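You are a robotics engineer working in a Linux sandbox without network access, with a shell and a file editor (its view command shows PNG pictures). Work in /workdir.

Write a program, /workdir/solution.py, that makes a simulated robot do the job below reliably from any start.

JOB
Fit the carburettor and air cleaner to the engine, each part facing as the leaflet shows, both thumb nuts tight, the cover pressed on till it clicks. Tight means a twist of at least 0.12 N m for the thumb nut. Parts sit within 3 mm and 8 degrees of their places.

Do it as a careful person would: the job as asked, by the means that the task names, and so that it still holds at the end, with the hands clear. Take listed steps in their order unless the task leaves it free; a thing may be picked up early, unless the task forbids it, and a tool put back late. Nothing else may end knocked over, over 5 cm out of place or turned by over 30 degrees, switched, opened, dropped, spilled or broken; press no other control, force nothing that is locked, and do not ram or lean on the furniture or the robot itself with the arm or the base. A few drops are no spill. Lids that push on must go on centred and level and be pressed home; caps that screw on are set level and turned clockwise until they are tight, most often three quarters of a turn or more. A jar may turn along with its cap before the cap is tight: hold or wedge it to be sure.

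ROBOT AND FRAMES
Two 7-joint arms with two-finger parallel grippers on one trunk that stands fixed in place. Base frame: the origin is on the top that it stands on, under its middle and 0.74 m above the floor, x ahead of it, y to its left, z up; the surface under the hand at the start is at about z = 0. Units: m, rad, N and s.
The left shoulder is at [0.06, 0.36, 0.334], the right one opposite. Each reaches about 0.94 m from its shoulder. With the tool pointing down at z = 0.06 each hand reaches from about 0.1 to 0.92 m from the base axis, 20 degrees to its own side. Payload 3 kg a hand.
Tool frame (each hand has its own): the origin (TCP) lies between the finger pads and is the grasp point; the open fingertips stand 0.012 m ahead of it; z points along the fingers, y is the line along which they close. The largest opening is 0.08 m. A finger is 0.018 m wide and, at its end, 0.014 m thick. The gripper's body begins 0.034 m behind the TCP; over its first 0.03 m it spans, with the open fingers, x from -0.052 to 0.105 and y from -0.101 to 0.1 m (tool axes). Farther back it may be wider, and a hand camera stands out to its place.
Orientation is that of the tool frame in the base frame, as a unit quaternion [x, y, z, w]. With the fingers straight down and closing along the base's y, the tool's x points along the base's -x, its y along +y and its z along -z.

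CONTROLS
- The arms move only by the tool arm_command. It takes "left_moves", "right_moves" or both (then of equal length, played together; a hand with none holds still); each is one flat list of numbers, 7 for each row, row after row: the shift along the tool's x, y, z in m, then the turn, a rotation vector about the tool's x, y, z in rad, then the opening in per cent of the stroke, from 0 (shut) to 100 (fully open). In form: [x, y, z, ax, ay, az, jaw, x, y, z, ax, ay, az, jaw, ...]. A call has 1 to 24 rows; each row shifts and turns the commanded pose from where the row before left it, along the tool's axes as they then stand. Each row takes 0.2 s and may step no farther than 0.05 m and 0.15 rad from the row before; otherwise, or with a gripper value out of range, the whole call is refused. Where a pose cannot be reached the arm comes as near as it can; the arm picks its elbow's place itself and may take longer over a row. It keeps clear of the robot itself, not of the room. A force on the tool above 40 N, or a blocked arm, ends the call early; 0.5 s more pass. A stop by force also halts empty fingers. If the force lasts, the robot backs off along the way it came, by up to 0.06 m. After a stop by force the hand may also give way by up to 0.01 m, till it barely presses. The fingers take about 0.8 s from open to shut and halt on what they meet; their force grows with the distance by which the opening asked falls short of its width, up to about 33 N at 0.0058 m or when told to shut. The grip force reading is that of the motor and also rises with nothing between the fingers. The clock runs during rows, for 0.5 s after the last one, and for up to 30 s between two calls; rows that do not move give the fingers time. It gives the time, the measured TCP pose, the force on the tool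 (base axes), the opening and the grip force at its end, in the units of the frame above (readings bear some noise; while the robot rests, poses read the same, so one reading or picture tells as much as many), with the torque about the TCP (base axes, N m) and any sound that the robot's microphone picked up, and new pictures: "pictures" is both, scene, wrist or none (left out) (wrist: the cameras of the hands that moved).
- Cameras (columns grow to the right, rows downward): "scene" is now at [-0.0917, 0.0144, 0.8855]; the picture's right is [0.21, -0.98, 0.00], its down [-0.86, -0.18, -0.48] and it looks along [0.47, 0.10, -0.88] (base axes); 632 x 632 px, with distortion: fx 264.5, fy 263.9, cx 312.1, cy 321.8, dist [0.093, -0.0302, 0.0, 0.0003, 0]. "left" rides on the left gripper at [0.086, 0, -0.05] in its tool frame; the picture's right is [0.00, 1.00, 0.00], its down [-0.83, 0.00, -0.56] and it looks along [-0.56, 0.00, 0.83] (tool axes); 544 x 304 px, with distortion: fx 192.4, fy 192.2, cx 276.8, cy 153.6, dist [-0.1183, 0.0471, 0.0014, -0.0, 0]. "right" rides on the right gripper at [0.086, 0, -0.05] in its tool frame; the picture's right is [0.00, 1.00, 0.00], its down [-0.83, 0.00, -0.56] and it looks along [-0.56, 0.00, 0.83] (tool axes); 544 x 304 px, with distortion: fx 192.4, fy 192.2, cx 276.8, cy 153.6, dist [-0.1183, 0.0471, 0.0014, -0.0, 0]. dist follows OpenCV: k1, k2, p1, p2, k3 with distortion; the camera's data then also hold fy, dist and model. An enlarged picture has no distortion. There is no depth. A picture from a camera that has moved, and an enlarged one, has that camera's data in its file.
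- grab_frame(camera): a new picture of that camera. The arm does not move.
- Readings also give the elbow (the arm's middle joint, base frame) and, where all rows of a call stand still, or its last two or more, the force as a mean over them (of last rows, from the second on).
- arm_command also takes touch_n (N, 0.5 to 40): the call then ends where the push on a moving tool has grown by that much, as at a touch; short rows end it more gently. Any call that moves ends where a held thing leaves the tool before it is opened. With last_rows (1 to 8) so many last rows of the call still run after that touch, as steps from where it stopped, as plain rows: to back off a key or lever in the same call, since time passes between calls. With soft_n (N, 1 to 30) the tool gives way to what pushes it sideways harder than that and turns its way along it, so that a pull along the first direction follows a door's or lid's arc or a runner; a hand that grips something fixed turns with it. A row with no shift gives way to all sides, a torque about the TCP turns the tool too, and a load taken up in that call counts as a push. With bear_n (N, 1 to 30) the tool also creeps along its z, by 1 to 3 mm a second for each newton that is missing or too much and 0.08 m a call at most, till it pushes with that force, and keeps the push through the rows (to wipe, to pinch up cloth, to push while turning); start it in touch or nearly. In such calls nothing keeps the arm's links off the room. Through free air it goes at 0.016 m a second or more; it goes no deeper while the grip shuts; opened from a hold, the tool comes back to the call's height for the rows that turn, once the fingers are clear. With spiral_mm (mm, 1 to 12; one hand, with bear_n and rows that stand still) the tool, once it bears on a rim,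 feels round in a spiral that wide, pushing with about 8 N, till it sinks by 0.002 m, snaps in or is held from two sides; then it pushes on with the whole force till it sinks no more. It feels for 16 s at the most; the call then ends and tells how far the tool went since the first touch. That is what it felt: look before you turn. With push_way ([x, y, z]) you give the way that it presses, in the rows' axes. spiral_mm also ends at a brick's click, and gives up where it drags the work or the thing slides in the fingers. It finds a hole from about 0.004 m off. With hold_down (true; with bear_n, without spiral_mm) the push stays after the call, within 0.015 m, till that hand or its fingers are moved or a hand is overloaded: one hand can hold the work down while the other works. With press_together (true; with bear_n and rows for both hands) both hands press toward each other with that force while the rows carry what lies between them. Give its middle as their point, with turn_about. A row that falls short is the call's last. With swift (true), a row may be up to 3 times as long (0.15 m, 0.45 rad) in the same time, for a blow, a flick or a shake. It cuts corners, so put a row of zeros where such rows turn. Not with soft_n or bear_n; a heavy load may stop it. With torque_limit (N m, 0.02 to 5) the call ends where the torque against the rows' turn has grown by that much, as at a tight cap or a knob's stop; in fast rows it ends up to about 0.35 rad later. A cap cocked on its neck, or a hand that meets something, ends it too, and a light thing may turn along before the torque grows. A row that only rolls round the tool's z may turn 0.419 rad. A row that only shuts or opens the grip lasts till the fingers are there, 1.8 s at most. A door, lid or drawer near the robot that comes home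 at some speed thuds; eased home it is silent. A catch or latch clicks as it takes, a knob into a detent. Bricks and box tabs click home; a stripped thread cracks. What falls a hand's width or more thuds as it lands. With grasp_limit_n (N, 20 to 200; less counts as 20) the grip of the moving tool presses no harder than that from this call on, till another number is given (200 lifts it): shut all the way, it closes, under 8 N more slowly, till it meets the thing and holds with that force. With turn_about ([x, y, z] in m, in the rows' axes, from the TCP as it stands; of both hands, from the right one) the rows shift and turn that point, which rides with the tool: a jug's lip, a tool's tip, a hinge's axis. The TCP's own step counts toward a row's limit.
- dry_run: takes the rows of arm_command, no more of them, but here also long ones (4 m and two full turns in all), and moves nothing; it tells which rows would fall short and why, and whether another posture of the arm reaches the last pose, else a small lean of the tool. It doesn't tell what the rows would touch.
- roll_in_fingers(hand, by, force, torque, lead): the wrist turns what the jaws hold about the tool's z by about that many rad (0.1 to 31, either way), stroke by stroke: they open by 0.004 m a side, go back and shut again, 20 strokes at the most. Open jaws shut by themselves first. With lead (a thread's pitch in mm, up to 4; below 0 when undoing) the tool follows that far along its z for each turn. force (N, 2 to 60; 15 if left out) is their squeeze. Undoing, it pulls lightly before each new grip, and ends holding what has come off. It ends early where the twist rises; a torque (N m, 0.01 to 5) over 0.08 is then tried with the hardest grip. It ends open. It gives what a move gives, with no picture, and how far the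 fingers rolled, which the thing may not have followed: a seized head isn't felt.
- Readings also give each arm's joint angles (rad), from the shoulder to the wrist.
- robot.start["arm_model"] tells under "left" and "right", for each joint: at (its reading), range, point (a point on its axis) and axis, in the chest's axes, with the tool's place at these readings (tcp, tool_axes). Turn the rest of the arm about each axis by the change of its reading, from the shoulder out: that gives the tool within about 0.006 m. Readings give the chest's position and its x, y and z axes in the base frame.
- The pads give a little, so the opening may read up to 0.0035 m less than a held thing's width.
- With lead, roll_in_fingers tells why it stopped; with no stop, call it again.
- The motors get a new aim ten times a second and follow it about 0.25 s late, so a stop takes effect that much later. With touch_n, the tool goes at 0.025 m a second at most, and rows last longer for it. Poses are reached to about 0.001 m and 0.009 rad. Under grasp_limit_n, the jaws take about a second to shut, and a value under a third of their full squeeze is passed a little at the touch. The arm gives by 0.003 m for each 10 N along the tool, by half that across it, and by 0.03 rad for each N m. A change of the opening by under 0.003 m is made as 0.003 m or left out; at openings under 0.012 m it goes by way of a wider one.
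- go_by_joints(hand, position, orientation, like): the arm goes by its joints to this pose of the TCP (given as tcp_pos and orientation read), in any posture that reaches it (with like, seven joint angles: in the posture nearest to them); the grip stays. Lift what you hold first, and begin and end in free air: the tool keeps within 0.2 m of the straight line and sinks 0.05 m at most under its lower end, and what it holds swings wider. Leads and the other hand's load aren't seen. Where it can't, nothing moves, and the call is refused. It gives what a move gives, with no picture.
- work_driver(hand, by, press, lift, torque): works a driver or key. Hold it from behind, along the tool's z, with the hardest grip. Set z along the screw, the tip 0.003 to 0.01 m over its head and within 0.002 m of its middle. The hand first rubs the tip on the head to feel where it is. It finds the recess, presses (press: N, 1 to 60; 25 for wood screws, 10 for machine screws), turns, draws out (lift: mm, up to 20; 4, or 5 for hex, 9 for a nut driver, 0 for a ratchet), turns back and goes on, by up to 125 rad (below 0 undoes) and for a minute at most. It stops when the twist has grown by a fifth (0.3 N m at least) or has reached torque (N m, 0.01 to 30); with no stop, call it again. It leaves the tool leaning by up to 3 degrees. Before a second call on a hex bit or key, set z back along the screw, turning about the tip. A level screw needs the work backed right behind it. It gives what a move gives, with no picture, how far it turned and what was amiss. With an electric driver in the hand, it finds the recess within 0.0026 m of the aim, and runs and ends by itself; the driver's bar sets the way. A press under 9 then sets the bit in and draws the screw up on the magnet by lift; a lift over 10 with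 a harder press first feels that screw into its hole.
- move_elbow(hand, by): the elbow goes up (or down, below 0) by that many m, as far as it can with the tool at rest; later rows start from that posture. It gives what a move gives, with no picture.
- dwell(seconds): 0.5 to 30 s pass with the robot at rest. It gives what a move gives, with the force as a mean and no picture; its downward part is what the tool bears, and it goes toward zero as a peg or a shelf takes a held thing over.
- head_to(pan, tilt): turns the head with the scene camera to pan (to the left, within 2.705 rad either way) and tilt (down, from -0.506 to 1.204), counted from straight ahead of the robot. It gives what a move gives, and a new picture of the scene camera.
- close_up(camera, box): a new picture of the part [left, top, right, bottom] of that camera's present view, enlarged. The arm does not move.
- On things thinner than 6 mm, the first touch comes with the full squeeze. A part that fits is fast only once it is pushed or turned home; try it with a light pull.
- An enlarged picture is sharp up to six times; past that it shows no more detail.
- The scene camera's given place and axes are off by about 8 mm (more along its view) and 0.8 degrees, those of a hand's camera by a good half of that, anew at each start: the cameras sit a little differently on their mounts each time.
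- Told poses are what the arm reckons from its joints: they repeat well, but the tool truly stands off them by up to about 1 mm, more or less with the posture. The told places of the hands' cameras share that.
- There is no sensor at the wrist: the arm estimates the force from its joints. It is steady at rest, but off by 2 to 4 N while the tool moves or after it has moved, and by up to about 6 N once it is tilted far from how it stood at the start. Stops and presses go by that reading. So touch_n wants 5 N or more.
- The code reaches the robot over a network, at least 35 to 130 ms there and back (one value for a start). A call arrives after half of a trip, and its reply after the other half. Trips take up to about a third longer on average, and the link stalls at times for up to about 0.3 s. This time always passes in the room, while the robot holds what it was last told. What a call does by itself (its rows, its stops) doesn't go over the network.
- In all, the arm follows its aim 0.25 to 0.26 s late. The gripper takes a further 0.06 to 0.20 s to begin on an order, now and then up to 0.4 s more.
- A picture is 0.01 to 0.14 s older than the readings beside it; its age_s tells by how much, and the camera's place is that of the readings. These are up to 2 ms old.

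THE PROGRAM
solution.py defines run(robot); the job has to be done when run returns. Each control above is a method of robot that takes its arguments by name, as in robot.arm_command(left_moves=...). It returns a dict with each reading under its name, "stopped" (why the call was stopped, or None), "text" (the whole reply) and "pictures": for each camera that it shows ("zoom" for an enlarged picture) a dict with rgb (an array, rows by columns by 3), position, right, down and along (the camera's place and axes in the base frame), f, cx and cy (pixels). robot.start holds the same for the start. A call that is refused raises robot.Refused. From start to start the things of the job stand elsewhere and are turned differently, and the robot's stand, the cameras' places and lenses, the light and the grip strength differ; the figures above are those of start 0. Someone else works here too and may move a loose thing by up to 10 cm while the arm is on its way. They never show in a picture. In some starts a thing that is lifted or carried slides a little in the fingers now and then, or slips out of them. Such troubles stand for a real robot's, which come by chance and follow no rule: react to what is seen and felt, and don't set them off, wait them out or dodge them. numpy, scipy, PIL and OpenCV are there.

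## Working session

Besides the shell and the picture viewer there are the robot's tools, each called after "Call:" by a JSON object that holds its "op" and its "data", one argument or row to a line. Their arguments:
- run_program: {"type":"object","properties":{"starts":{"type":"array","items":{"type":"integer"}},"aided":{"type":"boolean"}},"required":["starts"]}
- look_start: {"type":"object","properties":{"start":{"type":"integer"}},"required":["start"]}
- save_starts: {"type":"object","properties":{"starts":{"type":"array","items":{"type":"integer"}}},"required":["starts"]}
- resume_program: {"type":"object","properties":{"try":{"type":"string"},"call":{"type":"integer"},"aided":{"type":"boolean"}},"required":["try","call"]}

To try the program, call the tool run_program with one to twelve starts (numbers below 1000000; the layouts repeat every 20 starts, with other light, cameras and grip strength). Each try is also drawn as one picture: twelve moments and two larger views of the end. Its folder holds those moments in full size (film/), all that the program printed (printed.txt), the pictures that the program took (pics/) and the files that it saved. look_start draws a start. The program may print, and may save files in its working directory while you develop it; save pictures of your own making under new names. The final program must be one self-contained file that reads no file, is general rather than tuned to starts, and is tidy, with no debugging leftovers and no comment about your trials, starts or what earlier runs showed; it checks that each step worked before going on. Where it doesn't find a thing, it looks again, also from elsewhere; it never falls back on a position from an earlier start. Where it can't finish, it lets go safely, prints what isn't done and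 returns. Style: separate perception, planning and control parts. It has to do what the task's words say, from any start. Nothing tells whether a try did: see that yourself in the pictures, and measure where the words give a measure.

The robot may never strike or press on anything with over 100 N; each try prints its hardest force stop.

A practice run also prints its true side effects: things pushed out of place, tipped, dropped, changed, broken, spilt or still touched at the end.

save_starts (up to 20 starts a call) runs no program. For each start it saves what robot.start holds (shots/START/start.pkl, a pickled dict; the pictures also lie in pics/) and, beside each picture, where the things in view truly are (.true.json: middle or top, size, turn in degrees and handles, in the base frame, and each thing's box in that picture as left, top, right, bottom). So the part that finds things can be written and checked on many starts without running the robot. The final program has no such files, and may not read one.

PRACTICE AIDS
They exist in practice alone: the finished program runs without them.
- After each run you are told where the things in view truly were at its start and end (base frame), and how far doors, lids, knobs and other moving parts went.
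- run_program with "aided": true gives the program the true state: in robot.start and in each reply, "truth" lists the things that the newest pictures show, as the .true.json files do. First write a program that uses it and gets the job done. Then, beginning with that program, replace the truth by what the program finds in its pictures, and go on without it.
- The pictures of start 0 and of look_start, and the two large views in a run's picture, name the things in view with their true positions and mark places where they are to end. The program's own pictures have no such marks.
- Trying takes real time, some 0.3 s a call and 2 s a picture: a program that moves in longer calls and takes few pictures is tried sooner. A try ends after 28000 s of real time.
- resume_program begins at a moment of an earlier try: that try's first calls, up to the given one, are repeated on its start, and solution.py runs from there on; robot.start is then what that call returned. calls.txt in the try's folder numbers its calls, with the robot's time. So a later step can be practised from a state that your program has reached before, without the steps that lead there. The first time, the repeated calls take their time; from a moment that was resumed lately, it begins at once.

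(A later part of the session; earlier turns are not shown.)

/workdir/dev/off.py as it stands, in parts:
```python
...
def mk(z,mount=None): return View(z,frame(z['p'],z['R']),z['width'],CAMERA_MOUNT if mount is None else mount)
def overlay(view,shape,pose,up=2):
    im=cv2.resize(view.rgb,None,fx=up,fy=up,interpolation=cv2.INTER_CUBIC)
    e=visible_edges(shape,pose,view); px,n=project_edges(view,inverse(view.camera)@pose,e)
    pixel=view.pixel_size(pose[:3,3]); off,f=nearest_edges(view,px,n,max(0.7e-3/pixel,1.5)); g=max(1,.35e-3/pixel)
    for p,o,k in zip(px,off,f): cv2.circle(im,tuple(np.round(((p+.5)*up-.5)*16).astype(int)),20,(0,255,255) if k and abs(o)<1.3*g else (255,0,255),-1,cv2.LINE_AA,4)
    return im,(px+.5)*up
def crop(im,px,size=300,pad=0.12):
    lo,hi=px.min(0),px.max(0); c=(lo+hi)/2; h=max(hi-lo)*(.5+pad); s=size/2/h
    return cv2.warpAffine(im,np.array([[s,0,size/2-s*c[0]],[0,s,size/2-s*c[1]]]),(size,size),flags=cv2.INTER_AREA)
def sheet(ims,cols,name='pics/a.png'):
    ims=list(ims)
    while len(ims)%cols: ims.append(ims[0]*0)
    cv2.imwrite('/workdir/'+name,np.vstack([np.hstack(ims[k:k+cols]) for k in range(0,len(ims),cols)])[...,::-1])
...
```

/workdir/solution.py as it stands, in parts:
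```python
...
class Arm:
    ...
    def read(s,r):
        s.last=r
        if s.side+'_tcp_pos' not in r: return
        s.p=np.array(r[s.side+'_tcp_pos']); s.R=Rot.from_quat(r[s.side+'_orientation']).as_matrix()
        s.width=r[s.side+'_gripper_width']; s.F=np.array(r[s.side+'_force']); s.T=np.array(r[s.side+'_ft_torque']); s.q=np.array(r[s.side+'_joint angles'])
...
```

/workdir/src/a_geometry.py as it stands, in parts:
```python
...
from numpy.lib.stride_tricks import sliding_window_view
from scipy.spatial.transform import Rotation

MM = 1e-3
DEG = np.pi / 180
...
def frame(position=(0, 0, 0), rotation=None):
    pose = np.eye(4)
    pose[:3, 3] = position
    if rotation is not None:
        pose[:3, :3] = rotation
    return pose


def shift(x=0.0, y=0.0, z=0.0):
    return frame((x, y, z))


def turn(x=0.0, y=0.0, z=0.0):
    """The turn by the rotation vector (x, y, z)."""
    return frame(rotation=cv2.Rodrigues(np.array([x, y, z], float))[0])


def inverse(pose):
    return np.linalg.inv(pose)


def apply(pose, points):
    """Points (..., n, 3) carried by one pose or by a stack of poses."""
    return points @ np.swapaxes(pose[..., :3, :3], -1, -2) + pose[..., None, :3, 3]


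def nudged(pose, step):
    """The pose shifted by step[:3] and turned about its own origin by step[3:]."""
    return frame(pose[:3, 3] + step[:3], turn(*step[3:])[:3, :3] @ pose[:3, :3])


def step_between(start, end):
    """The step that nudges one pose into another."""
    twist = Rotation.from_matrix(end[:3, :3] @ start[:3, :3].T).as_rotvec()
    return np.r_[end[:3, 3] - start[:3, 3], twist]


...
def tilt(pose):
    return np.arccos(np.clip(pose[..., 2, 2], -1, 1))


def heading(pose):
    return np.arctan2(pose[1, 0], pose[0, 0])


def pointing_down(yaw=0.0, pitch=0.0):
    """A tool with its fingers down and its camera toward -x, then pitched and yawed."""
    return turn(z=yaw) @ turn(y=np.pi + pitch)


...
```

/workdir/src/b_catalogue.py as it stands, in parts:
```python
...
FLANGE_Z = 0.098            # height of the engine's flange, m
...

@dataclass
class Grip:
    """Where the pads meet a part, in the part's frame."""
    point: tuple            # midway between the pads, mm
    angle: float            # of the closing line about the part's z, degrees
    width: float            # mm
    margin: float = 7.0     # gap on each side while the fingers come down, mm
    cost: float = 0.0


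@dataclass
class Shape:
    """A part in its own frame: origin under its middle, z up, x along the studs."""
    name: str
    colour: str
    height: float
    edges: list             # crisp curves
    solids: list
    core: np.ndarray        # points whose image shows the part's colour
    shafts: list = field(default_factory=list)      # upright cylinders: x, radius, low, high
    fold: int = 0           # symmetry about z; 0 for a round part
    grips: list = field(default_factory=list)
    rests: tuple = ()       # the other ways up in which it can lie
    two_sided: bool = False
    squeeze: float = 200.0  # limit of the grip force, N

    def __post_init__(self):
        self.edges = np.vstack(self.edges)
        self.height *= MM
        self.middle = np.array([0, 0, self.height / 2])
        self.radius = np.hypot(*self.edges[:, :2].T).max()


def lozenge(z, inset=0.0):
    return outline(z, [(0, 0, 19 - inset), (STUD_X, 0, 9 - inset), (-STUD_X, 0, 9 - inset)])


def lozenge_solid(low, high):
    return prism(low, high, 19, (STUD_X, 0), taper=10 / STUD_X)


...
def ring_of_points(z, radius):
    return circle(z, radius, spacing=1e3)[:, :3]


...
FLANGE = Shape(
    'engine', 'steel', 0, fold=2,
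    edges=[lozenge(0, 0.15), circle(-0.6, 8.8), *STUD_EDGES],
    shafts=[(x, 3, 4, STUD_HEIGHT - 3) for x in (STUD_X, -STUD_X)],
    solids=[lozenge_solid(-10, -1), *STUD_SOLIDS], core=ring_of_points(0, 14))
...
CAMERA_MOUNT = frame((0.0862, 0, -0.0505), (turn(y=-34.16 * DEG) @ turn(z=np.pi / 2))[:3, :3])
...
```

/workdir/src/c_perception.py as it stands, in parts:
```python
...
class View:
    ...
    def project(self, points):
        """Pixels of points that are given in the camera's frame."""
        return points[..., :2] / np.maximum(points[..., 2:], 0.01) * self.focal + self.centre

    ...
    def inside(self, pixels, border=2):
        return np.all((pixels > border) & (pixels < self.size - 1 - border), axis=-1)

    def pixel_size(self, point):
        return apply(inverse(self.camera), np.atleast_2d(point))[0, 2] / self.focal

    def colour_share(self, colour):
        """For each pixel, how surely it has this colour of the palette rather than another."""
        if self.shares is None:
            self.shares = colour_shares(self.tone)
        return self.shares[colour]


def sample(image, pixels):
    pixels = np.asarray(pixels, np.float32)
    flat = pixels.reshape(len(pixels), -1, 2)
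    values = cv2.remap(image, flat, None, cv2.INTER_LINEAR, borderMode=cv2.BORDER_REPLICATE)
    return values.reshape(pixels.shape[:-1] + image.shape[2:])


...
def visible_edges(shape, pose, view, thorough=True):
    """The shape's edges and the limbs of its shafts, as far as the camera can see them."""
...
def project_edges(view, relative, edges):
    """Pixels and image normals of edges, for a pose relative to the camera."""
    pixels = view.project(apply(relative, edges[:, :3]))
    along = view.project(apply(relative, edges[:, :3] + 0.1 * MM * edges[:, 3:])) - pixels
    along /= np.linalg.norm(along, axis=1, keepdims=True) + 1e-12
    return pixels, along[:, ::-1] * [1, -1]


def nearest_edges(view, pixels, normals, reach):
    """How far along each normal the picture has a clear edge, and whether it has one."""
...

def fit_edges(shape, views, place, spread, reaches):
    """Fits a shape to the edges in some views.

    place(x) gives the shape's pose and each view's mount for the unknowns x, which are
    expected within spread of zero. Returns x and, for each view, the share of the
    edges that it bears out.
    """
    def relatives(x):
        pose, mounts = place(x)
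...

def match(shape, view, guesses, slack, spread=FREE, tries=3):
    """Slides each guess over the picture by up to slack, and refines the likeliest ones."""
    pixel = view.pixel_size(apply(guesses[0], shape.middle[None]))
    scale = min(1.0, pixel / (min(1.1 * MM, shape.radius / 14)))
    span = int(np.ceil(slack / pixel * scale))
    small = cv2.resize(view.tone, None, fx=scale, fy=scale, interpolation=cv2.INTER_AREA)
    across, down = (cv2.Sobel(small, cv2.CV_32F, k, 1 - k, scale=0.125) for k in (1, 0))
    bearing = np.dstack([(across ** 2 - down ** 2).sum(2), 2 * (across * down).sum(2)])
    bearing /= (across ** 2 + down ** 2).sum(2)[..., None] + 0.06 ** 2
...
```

View /workdir/pics/a.png

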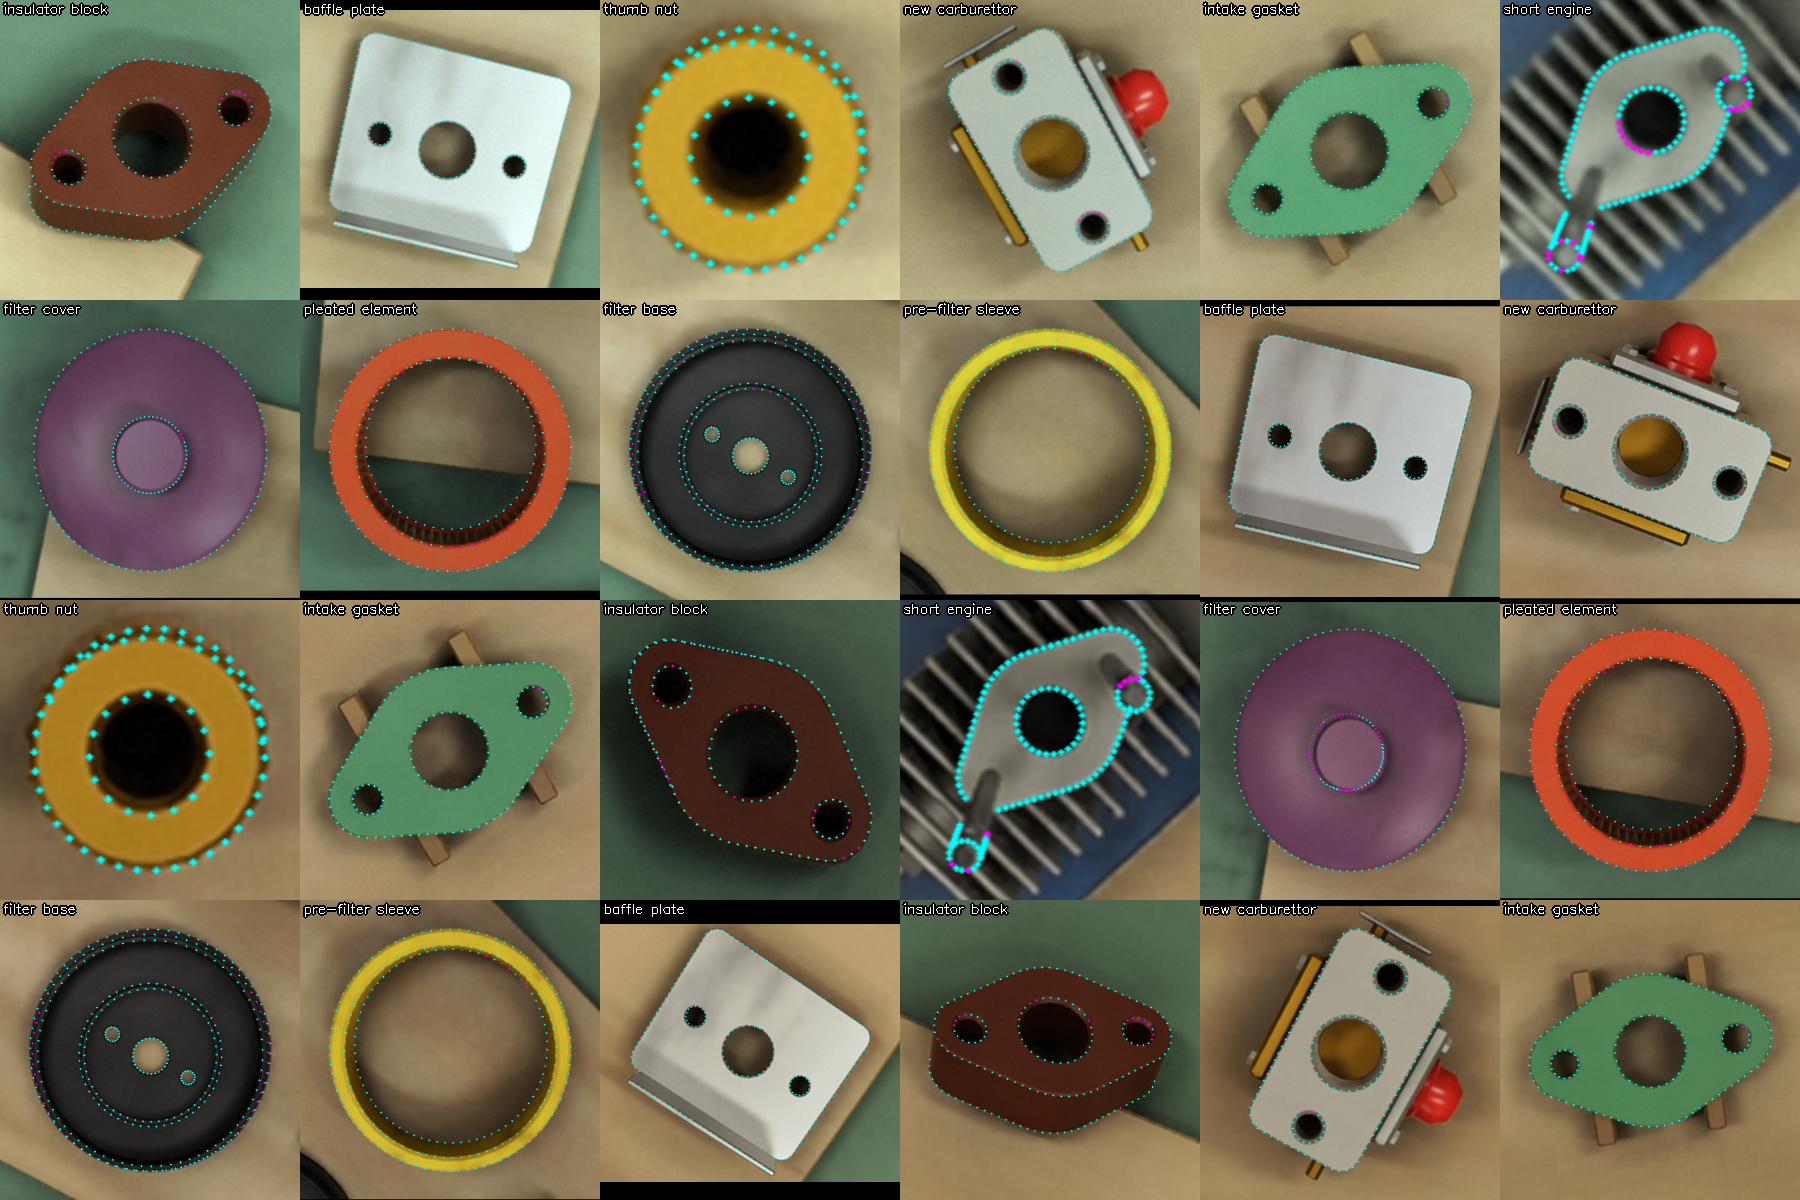

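```bash
cd /workdir
python3 - <<'E'
import re
s=open('src/c_perception.py').read()
a=s.index('def fit_edges'); b=s.index('def match(')
new='''@dataclass
class Sighting:
    pose: np.ndarray
    support: float          # share of the edges that the views bear out
    colour: float           # share of the part's surface that has its colour

    @property
    def merit(self):
        return self.support + 0.3 * self.colour


FREE = np.array([5 * MM, 5 * MM, 5 * MM, 0.15, 0.15, 0.15])
LEVEL = np.array([5 * MM, 5 * MM, 2 * MM, 1e-4, 1e-4, 0.15])
REACHES = np.array([2.5, 2, 1.4, 1, 0.7, 0.7]) * MM


def edge_errors(view, edges, poses, reach):
    """Offsets of the picture's edges from those of poses[0], their rates toward the other
    poses, and the share that agrees. The unit is what an edge can be trusted to."""
    relative = inverse(view.camera) @ poses
    pixel = max(apply(relative[0], edges[:, :3])[:, 2].mean() / view.focal, 0.05 * MM)
    grain = max(1.0, 0.35 * MM / pixel)
    pixels, normals = project_edges(view, relative[0], edges)
    offset, found = nearest_edges(view, pixels, normals, max(reach / pixel, 1.5))
    rates = ((view.project(apply(relative[1:], edges[:, :3])) - pixels) * normals).sum(2).T
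    agreeing = (found & (np.abs(offset) < 1.3 * grain)).sum()
    return (offset[found] / grain, rates[found] / grain,
            agreeing / max(view.inside(pixels).sum(), 0.6 * len(pixels)))


def colour_agreement(shape, view, pose):
    shares = [sample(view.colour_share(colour), view.pixels(apply(pose, points))).mean()
              for colour, points in shape.colours]
    return float(np.mean(shares))


def refine(shape, views, guess, spread=FREE, reaches=REACHES):
    """The pose, expected within spread of the guess, that fits the edges in the views best."""
    centred, x = guess @ frame(shape.middle), np.zeros(6)
    probes = np.vstack([np.zeros(6), np.eye(6) * 1e-5])
    seen = [(view, visible_edges(shape, guess, view)) for view in views]
    if any(len(edges) < 12 for _, edges in seen):
        return Sighting(guess, 0.0, 0.0)
    for reach in reaches:
        poses = np.array([nudged(centred, x + probe) for probe in probes]) @ frame(-shape.middle)
        errors, rates, supports = zip(*(edge_errors(*entry, poses, reach) for entry in seen))
        errors, rates, step = np.concatenate(errors), np.vstack(rates) * 1e5, np.zeros(6)
        for width in np.geomspace(max(reach / (0.5 * MM), 1.0), 0.7, 4):
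            weighted = rates.T / (1 + ((errors - rates @ step) / width) ** 2)
            step = np.linalg.solve(weighted @ rates + np.diag(spread ** -2),
                                   weighted @ errors - x * spread ** -2)
        x = x + step
    pose = nudged(centred, x) @ frame(-shape.middle)
    return Sighting(pose, min(supports), colour_agreement(shape, views[-1], pose))


def solve_mount(views, flanges):
    """The camera's true mount and the flange's pose, from where each view alone put the flange.

    Also returns by how much each view disagrees with that, in metres.
    """
    points = FLANGE.edges[::6, :3]
    first = levelled(flanges[0], FLANGE_Z)
    seen = [view.project(apply(inverse(view.camera) @ nearest_twin(FLANGE, flange, first), points))
            for view, flange in zip(views, flanges)]
    sizes = [view.pixel_size(first[:3, 3]) for view in views]
    spread = np.array([8 * MM] * 3 + [0.02] * 3 + [0.03, 0.03, 0.5 * MM, 0.002, 0.002, 0.1])

    def errors(x):
        mount, flange = nudged(CAMERA_MOUNT, x[:6]), nudged(first, x[6:])
        return [(view.project(apply(inverse(view.tool @ mount) @ flange, points)) - pixels) * size
                for view, pixels, size in zip(views, seen, sizes)]

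    x = least_squares(lambda x: np.r_[np.ravel(errors(x)) / (0.8 * MM), x / spread],
                      np.zeros(12), x_scale=spread).x
    misfits = np.sqrt(np.mean(np.square(errors(x)), axis=(1, 2)) * 2)
    return nudged(CAMERA_MOUNT, x[:6]), nudged(first, x[6:]), misfits


'''
s=s[:a]+new+s[b:]
open('src/c_perception.py','w').write(s)
s=open('src/a_geometry.py').read()
s=s.replace("from scipy.spatial","from scipy.optimize import least_squares\nfrom scipy.spatial")
s=s.replace('''def pointing_down''','''def levelled(pose, height):
    return shift(pose[0, 3], pose[1, 3], height) @ turn(z=heading(pose))


def pointing_down''')
open('src/a_geometry.py','w').write(s)
s=open('src/b_catalogue.py').read()
s=s.replace("    colour: str\n","    colours: list           # a colour of the palette, with points whose image shows it\n").replace("    core: np.ndarray        # points whose image shows the part's colour\n","")
for m in list(re.finditer(r"Shape\(\n    ('[^']+'), ('[a-z]+'), ([^\n]*)\n(.*?),\s*core=(ring_of_points\([^)]*\))\)",s,re.S))[::-1]:
    s=s[:m.start()]+f"Shape(\n    {m[1]}, [({m[2]}, {m[5]})], {m[3]}\n{m[4]})"+s[m.end():]
s=s.replace("[('steel', ring_of_points(34, 13))]","[('steel', ring_of_points(34, 13)), ('red', ring_of_points(18, 2) - [0, 27 * MM, 0])]")
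s=s.replace('''def lozenge(z''','''def twins(shape, count=8):
    """The turns about z that leave the shape as it is."""
    count = shape.fold or count
    return [turn(z=2 * np.pi * k / count) for k in range(count)]


def nearest_twin(shape, pose, wanted):
    """Of the poses that look the same, the one that is turned most like the wanted one."""
    return max((pose @ twin for twin in twins(shape, 72)),
               key=lambda twin: np.sum(twin[:3, :3] * wanted[:3, :3]))


def lozenge(z''',1)
open('src/b_catalogue.py','w').write(s)
E
cat > dev/t2.py <<'E'
exec(open('/workdir/dev/off.py').read())
import itertools
for n,y0 in ((3,.05),(7,-.05),(12,.05)):
  S=pickle.load(open(f'runs/005_start{n}/shots.pkl','rb'))
  for side in('left','right'):
    Z=[z for z in S if z['tag']=='cal'+side]
    true=shift(.375,y0,.098)@turn(z=-np.pi/2)
    for mode in('tcp','told'):
        V=[mk(z) for z in Z]
        if mode=='told':
            for v,z in zip(V,Z):
                A=np.c_[z['right'],z['down'],z['along']]; u,_,w=np.linalg.svd(A); v.tool=frame(z['position'],u@w)@inverse(CAMERA_MOUNT)
        F=[match(FLANGE,v,[true@turn(z=a) for a in(-.1,0,.1)],0.02) for v in V]
        m,f,mis=solve_mount(V,[s.pose for s in F])
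        print(n,side,mode,'mount',step_between(CAMERA_MOUNT,m)*1000,'flange err',step_between(true,f)*1000,'misfit',mis*1000)
        if n==3 and side=='left' and mode=='tcp':
            for v,s in zip(V,F): print('   tcp',(v.tool[:3,3]-true[:3,3])*1000,'yaw %.0f tilt %.0f'%(heading(v.tool@turn(y=np.pi))/DEG,180-tilt(v.tool)/DEG),'sup %.2f'%s.support)
        if mode=='tcp' and n!=7 and side=='left': sheet([crop(*overlay(v,FLANGE,s.pose),size=330) for v,s in zip(V,F)],5,f'pics/a{n}.png')
E
python3 dev/t2.py && python3 -c "
import cv2,numpy as np
cv2.imwrite('pics/a.png',np.vstack([cv2.imread('pics/a3.png'),cv2.imread('pics/a12.png')]))"
```

```text
3 left tcp mount [ 2.72 -2.34 -7.5   5.08  0.42  2.34] flange err [-0.12  0.22 -0.14  0.91 -1.05 -1.38] misfit [0.27 0.2  0.95 0.36 0.16 0.26 0.24 0.3  0.36 0.17]
   tcp [ 54.9  -0.5 159.9] yaw 0 tilt 0 sup 0.98
   tcp [-49.2   0.6 112.5] yaw 0 tilt 0 sup 1.00
   tcp [ 79.6   0.3 121.1] yaw -0 tilt 23 sup 0.93
   tcp [-42.8  -0.9 158.4] yaw -0 tilt 23 sup 0.99
   tcp [  4.7  26.7 142.6] yaw 80 tilt 0 sup 1.00
   tcp [ 13.3  78.7 121.1] yaw 80 tilt 23 sup 0.98
   tcp [  5.2 -27.4 143.2] yaw -80 tilt 0 sup 0.93
   tcp [ 12.7 -77.9 122.3] yaw -80 tilt 23 sup 0.98
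   tcp [ 10.9  52.4 125.7] yaw -0 tilt 25 sup 0.97
   tcp [ 10.6 -52.3 126.7] yaw -0 tilt 25 sup 0.94
3 left told mount [ 3.01 -3.33 -6.89  1.06 -0.89 -0.58] flange err [-0.45 -0.41 -0.33  1.74 -3.14  0.42] misfit [0.25 0.2  0.74 0.37 0.43 0.74 0.07 0.12 0.28 0.27]
3 right tcp mount [ 9.7  -1.55 -5.05  8.06  1.49 -2.31] flange err [0.18 0.2  0.49 0.39 3.42 8.58] misfit [1.2  0.8  1.55 0.5  0.41 0.55 0.67 0.43 2.43 0.25]
3 right told mount [ 8.73 -2.54 -5.54  3.63  7.16 -2.25] flange err [-0.19  0.57 -0.37  1.43  3.38 -1.62] misfit [1.28 0.34 0.85 0.41 0.34 0.93 0.91 0.48 0.78 0.35]
7 left tcp mount [ 0.69 -1.53 -0.67  0.06  0.12 -0.06] flange err [ 0.55  0.54 -0.7   0.58 -0.76 -0.35] misfit [0.13 0.13 0.28 0.39 0.45 0.19 0.22 0.3  0.16 0.21]
7 left told mount [ 0.73 -1.65 -0.56  0.82  0.47 -1.81] flange err [ 1.18  0.81 -0.68  0.8  -0.26  0.51] misfit [0.46 0.25 0.65 0.36 0.27 0.22 0.29 0.21 0.38 0.27]
7 right tcp mount [-2.87  4.75  9.79  2.18  2.65  0.01] flange err [ 0.55 -0.17  0.31  0.75 -0.49 -4.  ] misfit [0.72 0.32 0.85 0.88 0.48 0.45 0.52 0.64 1.23 1.17]
7 right told mount [-3.17  4.07  9.7  -0.16  5.38 -2.01] flange err [ 0.41 -0.46 -0.02  0.28 -0.84 -0.28] misfit [0.65 0.55 0.73 1.12 0.48 0.46 0.28 0.53 2.19 1.32]
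12 left tcp mount [ 3.51 -1.45 -2.46  9.02 -1.19  1.17] flange err [ 0.08  0.08 -0.29  0.25 -0.41 -0.18] misfit [0.24 0.22 0.16 0.29 0.29 0.29 0.2  0.19 0.16 0.34]
12 left told mount [ 4.15 -2.34 -2.84  6.32 -2.09 -4.89] flange err [-0.51  0.65 -0.07 -0.66  0.85  3.57] misfit [0.73 0.3  0.74 0.35 0.25 0.24 0.33 0.25 0.25 0.41]
12 right tcp mount [ 4.45  1.16 -5.46 -1.6  -2.85 -7.99] flange err [ 0.1  -0.03 -0.55 -1.49 -0.11 -1.38] misfit [0.28 0.13 0.1  0.33 0.45 0.74 0.24 0.35 0.1  0.18]
12 right told mount [  4.     0.52  -5.67  -3.11  -0.1  -12.14] flange err [ 0.77  0.23 -0.49  1.33 -0.27  1.76] misfit [0.1  0.13 0.2  0.37 0.31 0.33 0.26 0.21 0.11 0.38]
```

View /workdir/pics/a.png

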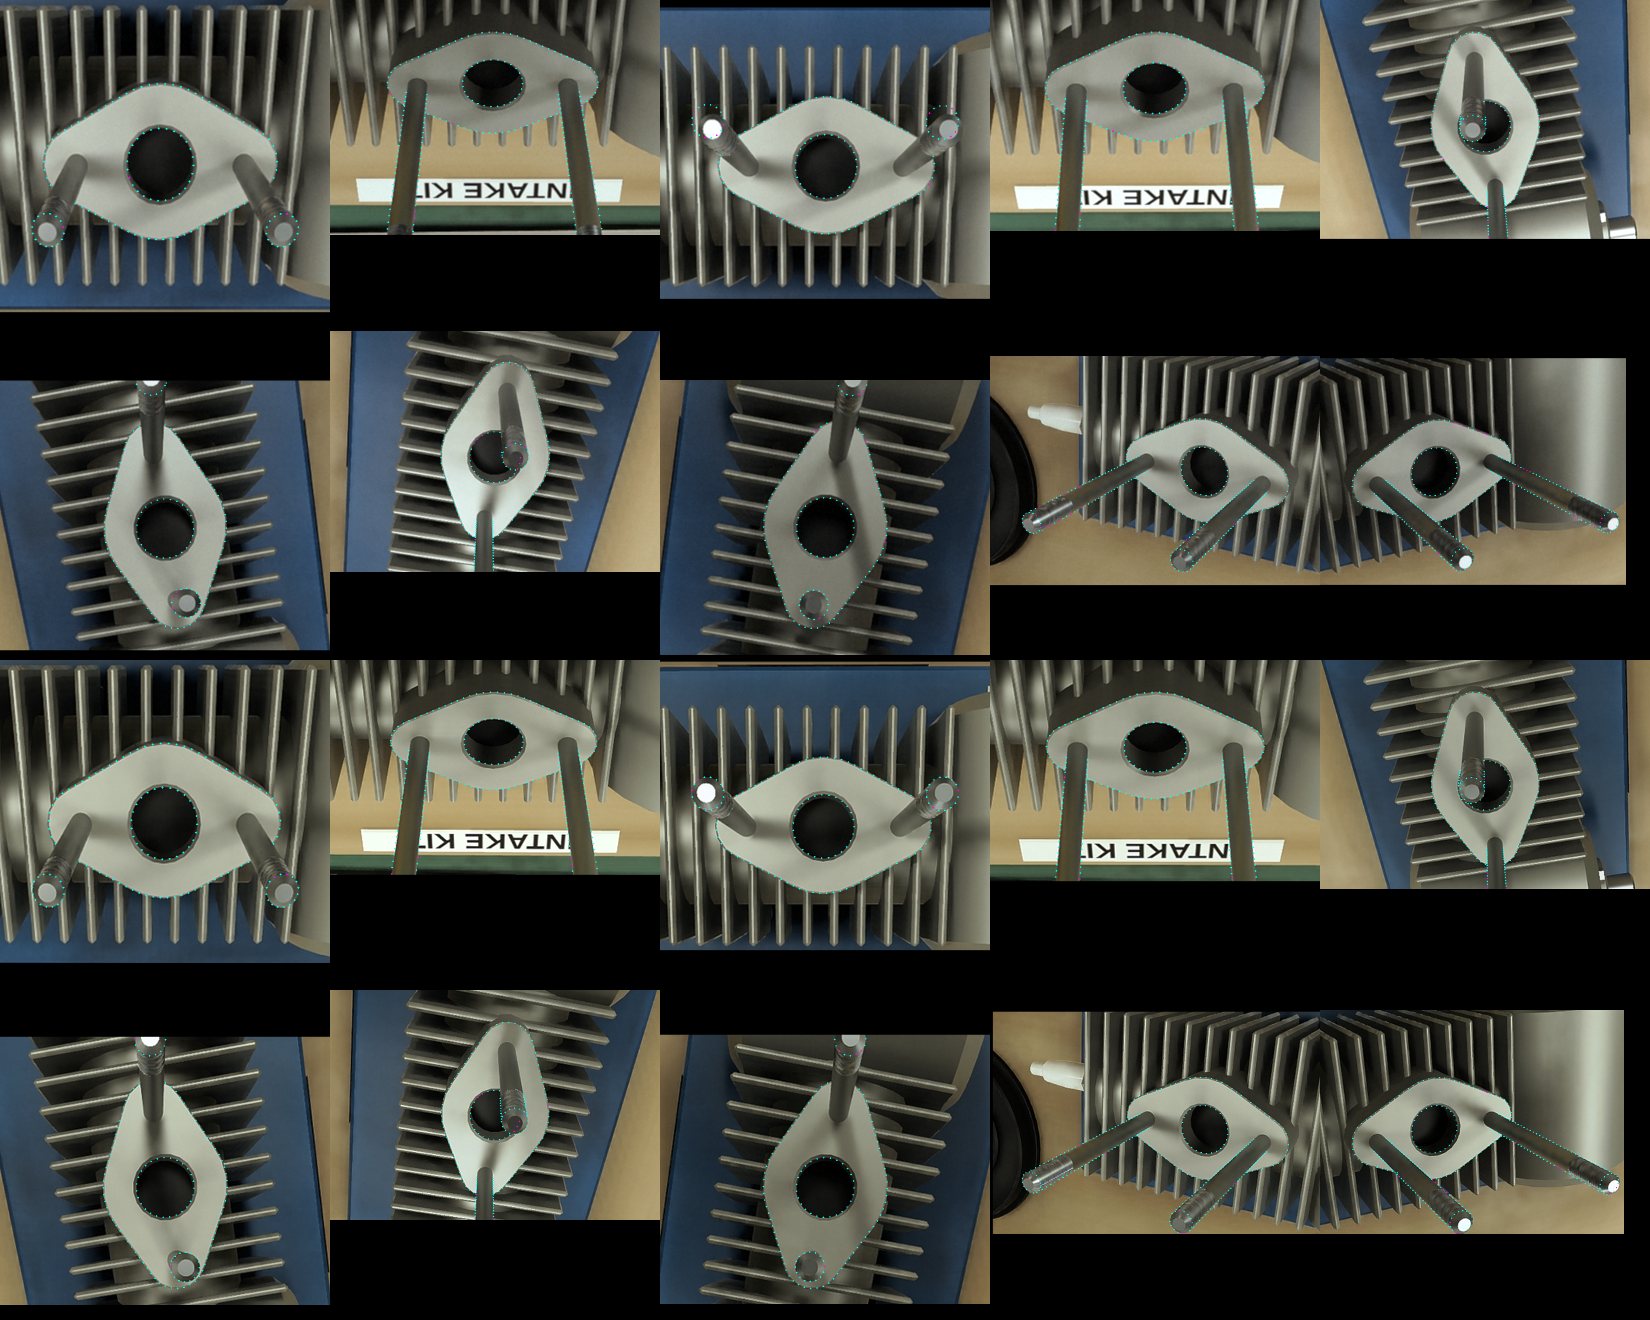

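```bash
cd /workdir && ls && ls src dev runs | head -100 && cat src/a_geometry.py
```

```text
dev
mont.py
pics
runs
shots
solution.py
src
start0
dev:
cal5.pkl
cal6.pkl
cal6r.pkl
e1.py
e2.py
e3.py
e4.py
kin0.py
kin1.py
lib0.py
m1.py
m2.py
m3.py
m4.py
m5.py
meas.py
off.py
sh.py
t1.py
t2.py

runs:
002_start0
003_start1
004_start6
005_start12
005_start3
005_start7
006_start3
007_start19
008_start19
009_start19
010_start19
011_start19
012_start19
013_start19
014_start19
015_start20
015_start21
015_start22
015_start23
015_start24
015_start25
015_start26
015_start27
015_start28
015_start29
015_start30
015_start31

src:
a_geometry.py
b_catalogue.py
c_perception.py
"""Fit a carburettor and an air cleaner to a small engine.

The sections are: geometry, the catalogue of the kit, perception, planning,
control, and the job that ties them together. Poses are 4 x 4 matrices in
metres; the catalogue's dimensions are written in millimetres.
"""
import itertools
from dataclasses import dataclass, field

import cv2
import numpy as np
from numpy.lib.stride_tricks import sliding_window_view
from scipy.optimize import least_squares
from scipy.spatial.transform import Rotation

MM = 1e-3
DEG = np.pi / 180


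# =============================================================================
# Geometry
# =============================================================================

def frame(position=(0, 0, 0), rotation=None):
    pose = np.eye(4)
    pose[:3, 3] = position
    if rotation is not None:
        pose[:3, :3] = rotation
    return pose


def shift(x=0.0, y=0.0, z=0.0):
    return frame((x, y, z))


def turn(x=0.0, y=0.0, z=0.0):
    """The turn by the rotation vector (x, y, z)."""
    return frame(rotation=cv2.Rodrigues(np.array([x, y, z], float))[0])


def inverse(pose):
    return np.linalg.inv(pose)


def apply(pose, points):
    """Points (..., n, 3) carried by one pose or by a stack of poses."""
    return points @ np.swapaxes(pose[..., :3, :3], -1, -2) + pose[..., None, :3, 3]


def nudged(pose, step):
    """The pose shifted by step[:3] and turned about its own origin by step[3:]."""
    return frame(pose[:3, 3] + step[:3], turn(*step[3:])[:3, :3] @ pose[:3, :3])


def step_between(start, end):
    """The step that nudges one pose into another."""
    twist = Rotation.from_matrix(end[:3, :3] @ start[:3, :3].T).as_rotvec()
    return np.r_[end[:3, 3] - start[:3, 3], twist]


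def is_near(first, second, distance, angle):
    step = step_between(first, second)
    return np.linalg.norm(step[:3]) < distance and np.linalg.norm(step[3:]) < angle


def tilt(pose):
    return np.arccos(np.clip(pose[..., 2, 2], -1, 1))


def heading(pose):
    return np.arctan2(pose[1, 0], pose[0, 0])


def levelled(pose, height):
    return shift(pose[0, 3], pose[1, 3], height) @ turn(z=heading(pose))


def pointing_down(yaw=0.0, pitch=0.0):
    """A tool with its fingers down and its camera toward -x, then pitched and yawed."""
    return turn(z=yaw) @ turn(y=np.pi + pitch)


def prism(low, high, radius, half=(0, 0), at=(0, 0), taper=0.0, wall=1e3):
    """An upright solid: a rectangle grown by a radius, which may taper along x or be hollow."""
    return [*(np.array([low, high, radius, *half, *at, wall]) * MM), taper]


def block(xs, ys, zs, radius=1.0):
    half = (np.ptp(xs) / 2 - radius, np.ptp(ys) / 2 - radius)
    return prism(*zs, radius, half, (np.mean(xs), np.mean(ys)))


def clearance(solids, points):
    """Signed distance of each point from the nearest of the solids."""
    nearest = np.full(points.shape[:-1], np.inf)
    for low, high, radius, half_x, half_y, at_x, at_y, wall, taper in solids:
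        x, y = np.abs(points[..., 0] - at_x), np.abs(points[..., 1] - at_y)
        core = np.clip(x - y * taper / np.sqrt(1 - taper ** 2), 0, half_x)
        across = np.hypot(x - core, np.maximum(y - half_y, 0)) - radius + taper * core
        across = np.maximum(across, -across - wall)
        along = np.maximum(low - points[..., 2], points[..., 2] - high)
        outside = np.hypot(np.maximum(across, 0), np.maximum(along, 0))
        nearest = np.minimum(nearest, outside + np.minimum(np.maximum(across, along), 0))
    return nearest


def curve(corners, spacing=2.0, closed=True):
    """Evenly spaced points along a polygon, as rows of position and tangent."""
    corners = np.array(corners, float)
    if closed:
        corners = np.vstack([corners, corners[:1]])
    run = np.r_[0, np.cumsum(np.linalg.norm(np.diff(corners, axis=0), axis=1))]
    count = max(int(run[-1] / spacing), 16 if closed else 4)
    marks = (np.arange(count) + 0.5) * run[-1] / count
    behind, here, ahead = (np.column_stack([np.interp(marks + lead, run, c) for c in corners.T])
                           for lead in (-0.2, 0, 0.2))
    tangent = ahead - behind
    return np.c_[here * MM, tangent / np.linalg.norm(tangent, axis=1, keepdims=True)]


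def outline(z, discs, spacing=2.0):
    """The curve round a set of discs (x, y, radius) at one height."""
    angle = np.linspace(0, 2 * np.pi, 120, endpoint=False)
    normal = np.c_[np.cos(angle), np.sin(angle)]
    discs = np.array(discs, float)
    outermost = discs[np.argmax(normal @ discs[:, :2].T + discs[:, 2], axis=1)]
    return curve(np.c_[outermost[:, :2] + outermost[:, 2:] * normal, np.full(120, z)], spacing)


def circle(z, radius, x=0.0, spacing=2.0):
    return outline(z, [(x, 0, radius)], spacing)


def line(start, end):
    return curve([start, end], closed=False)
```

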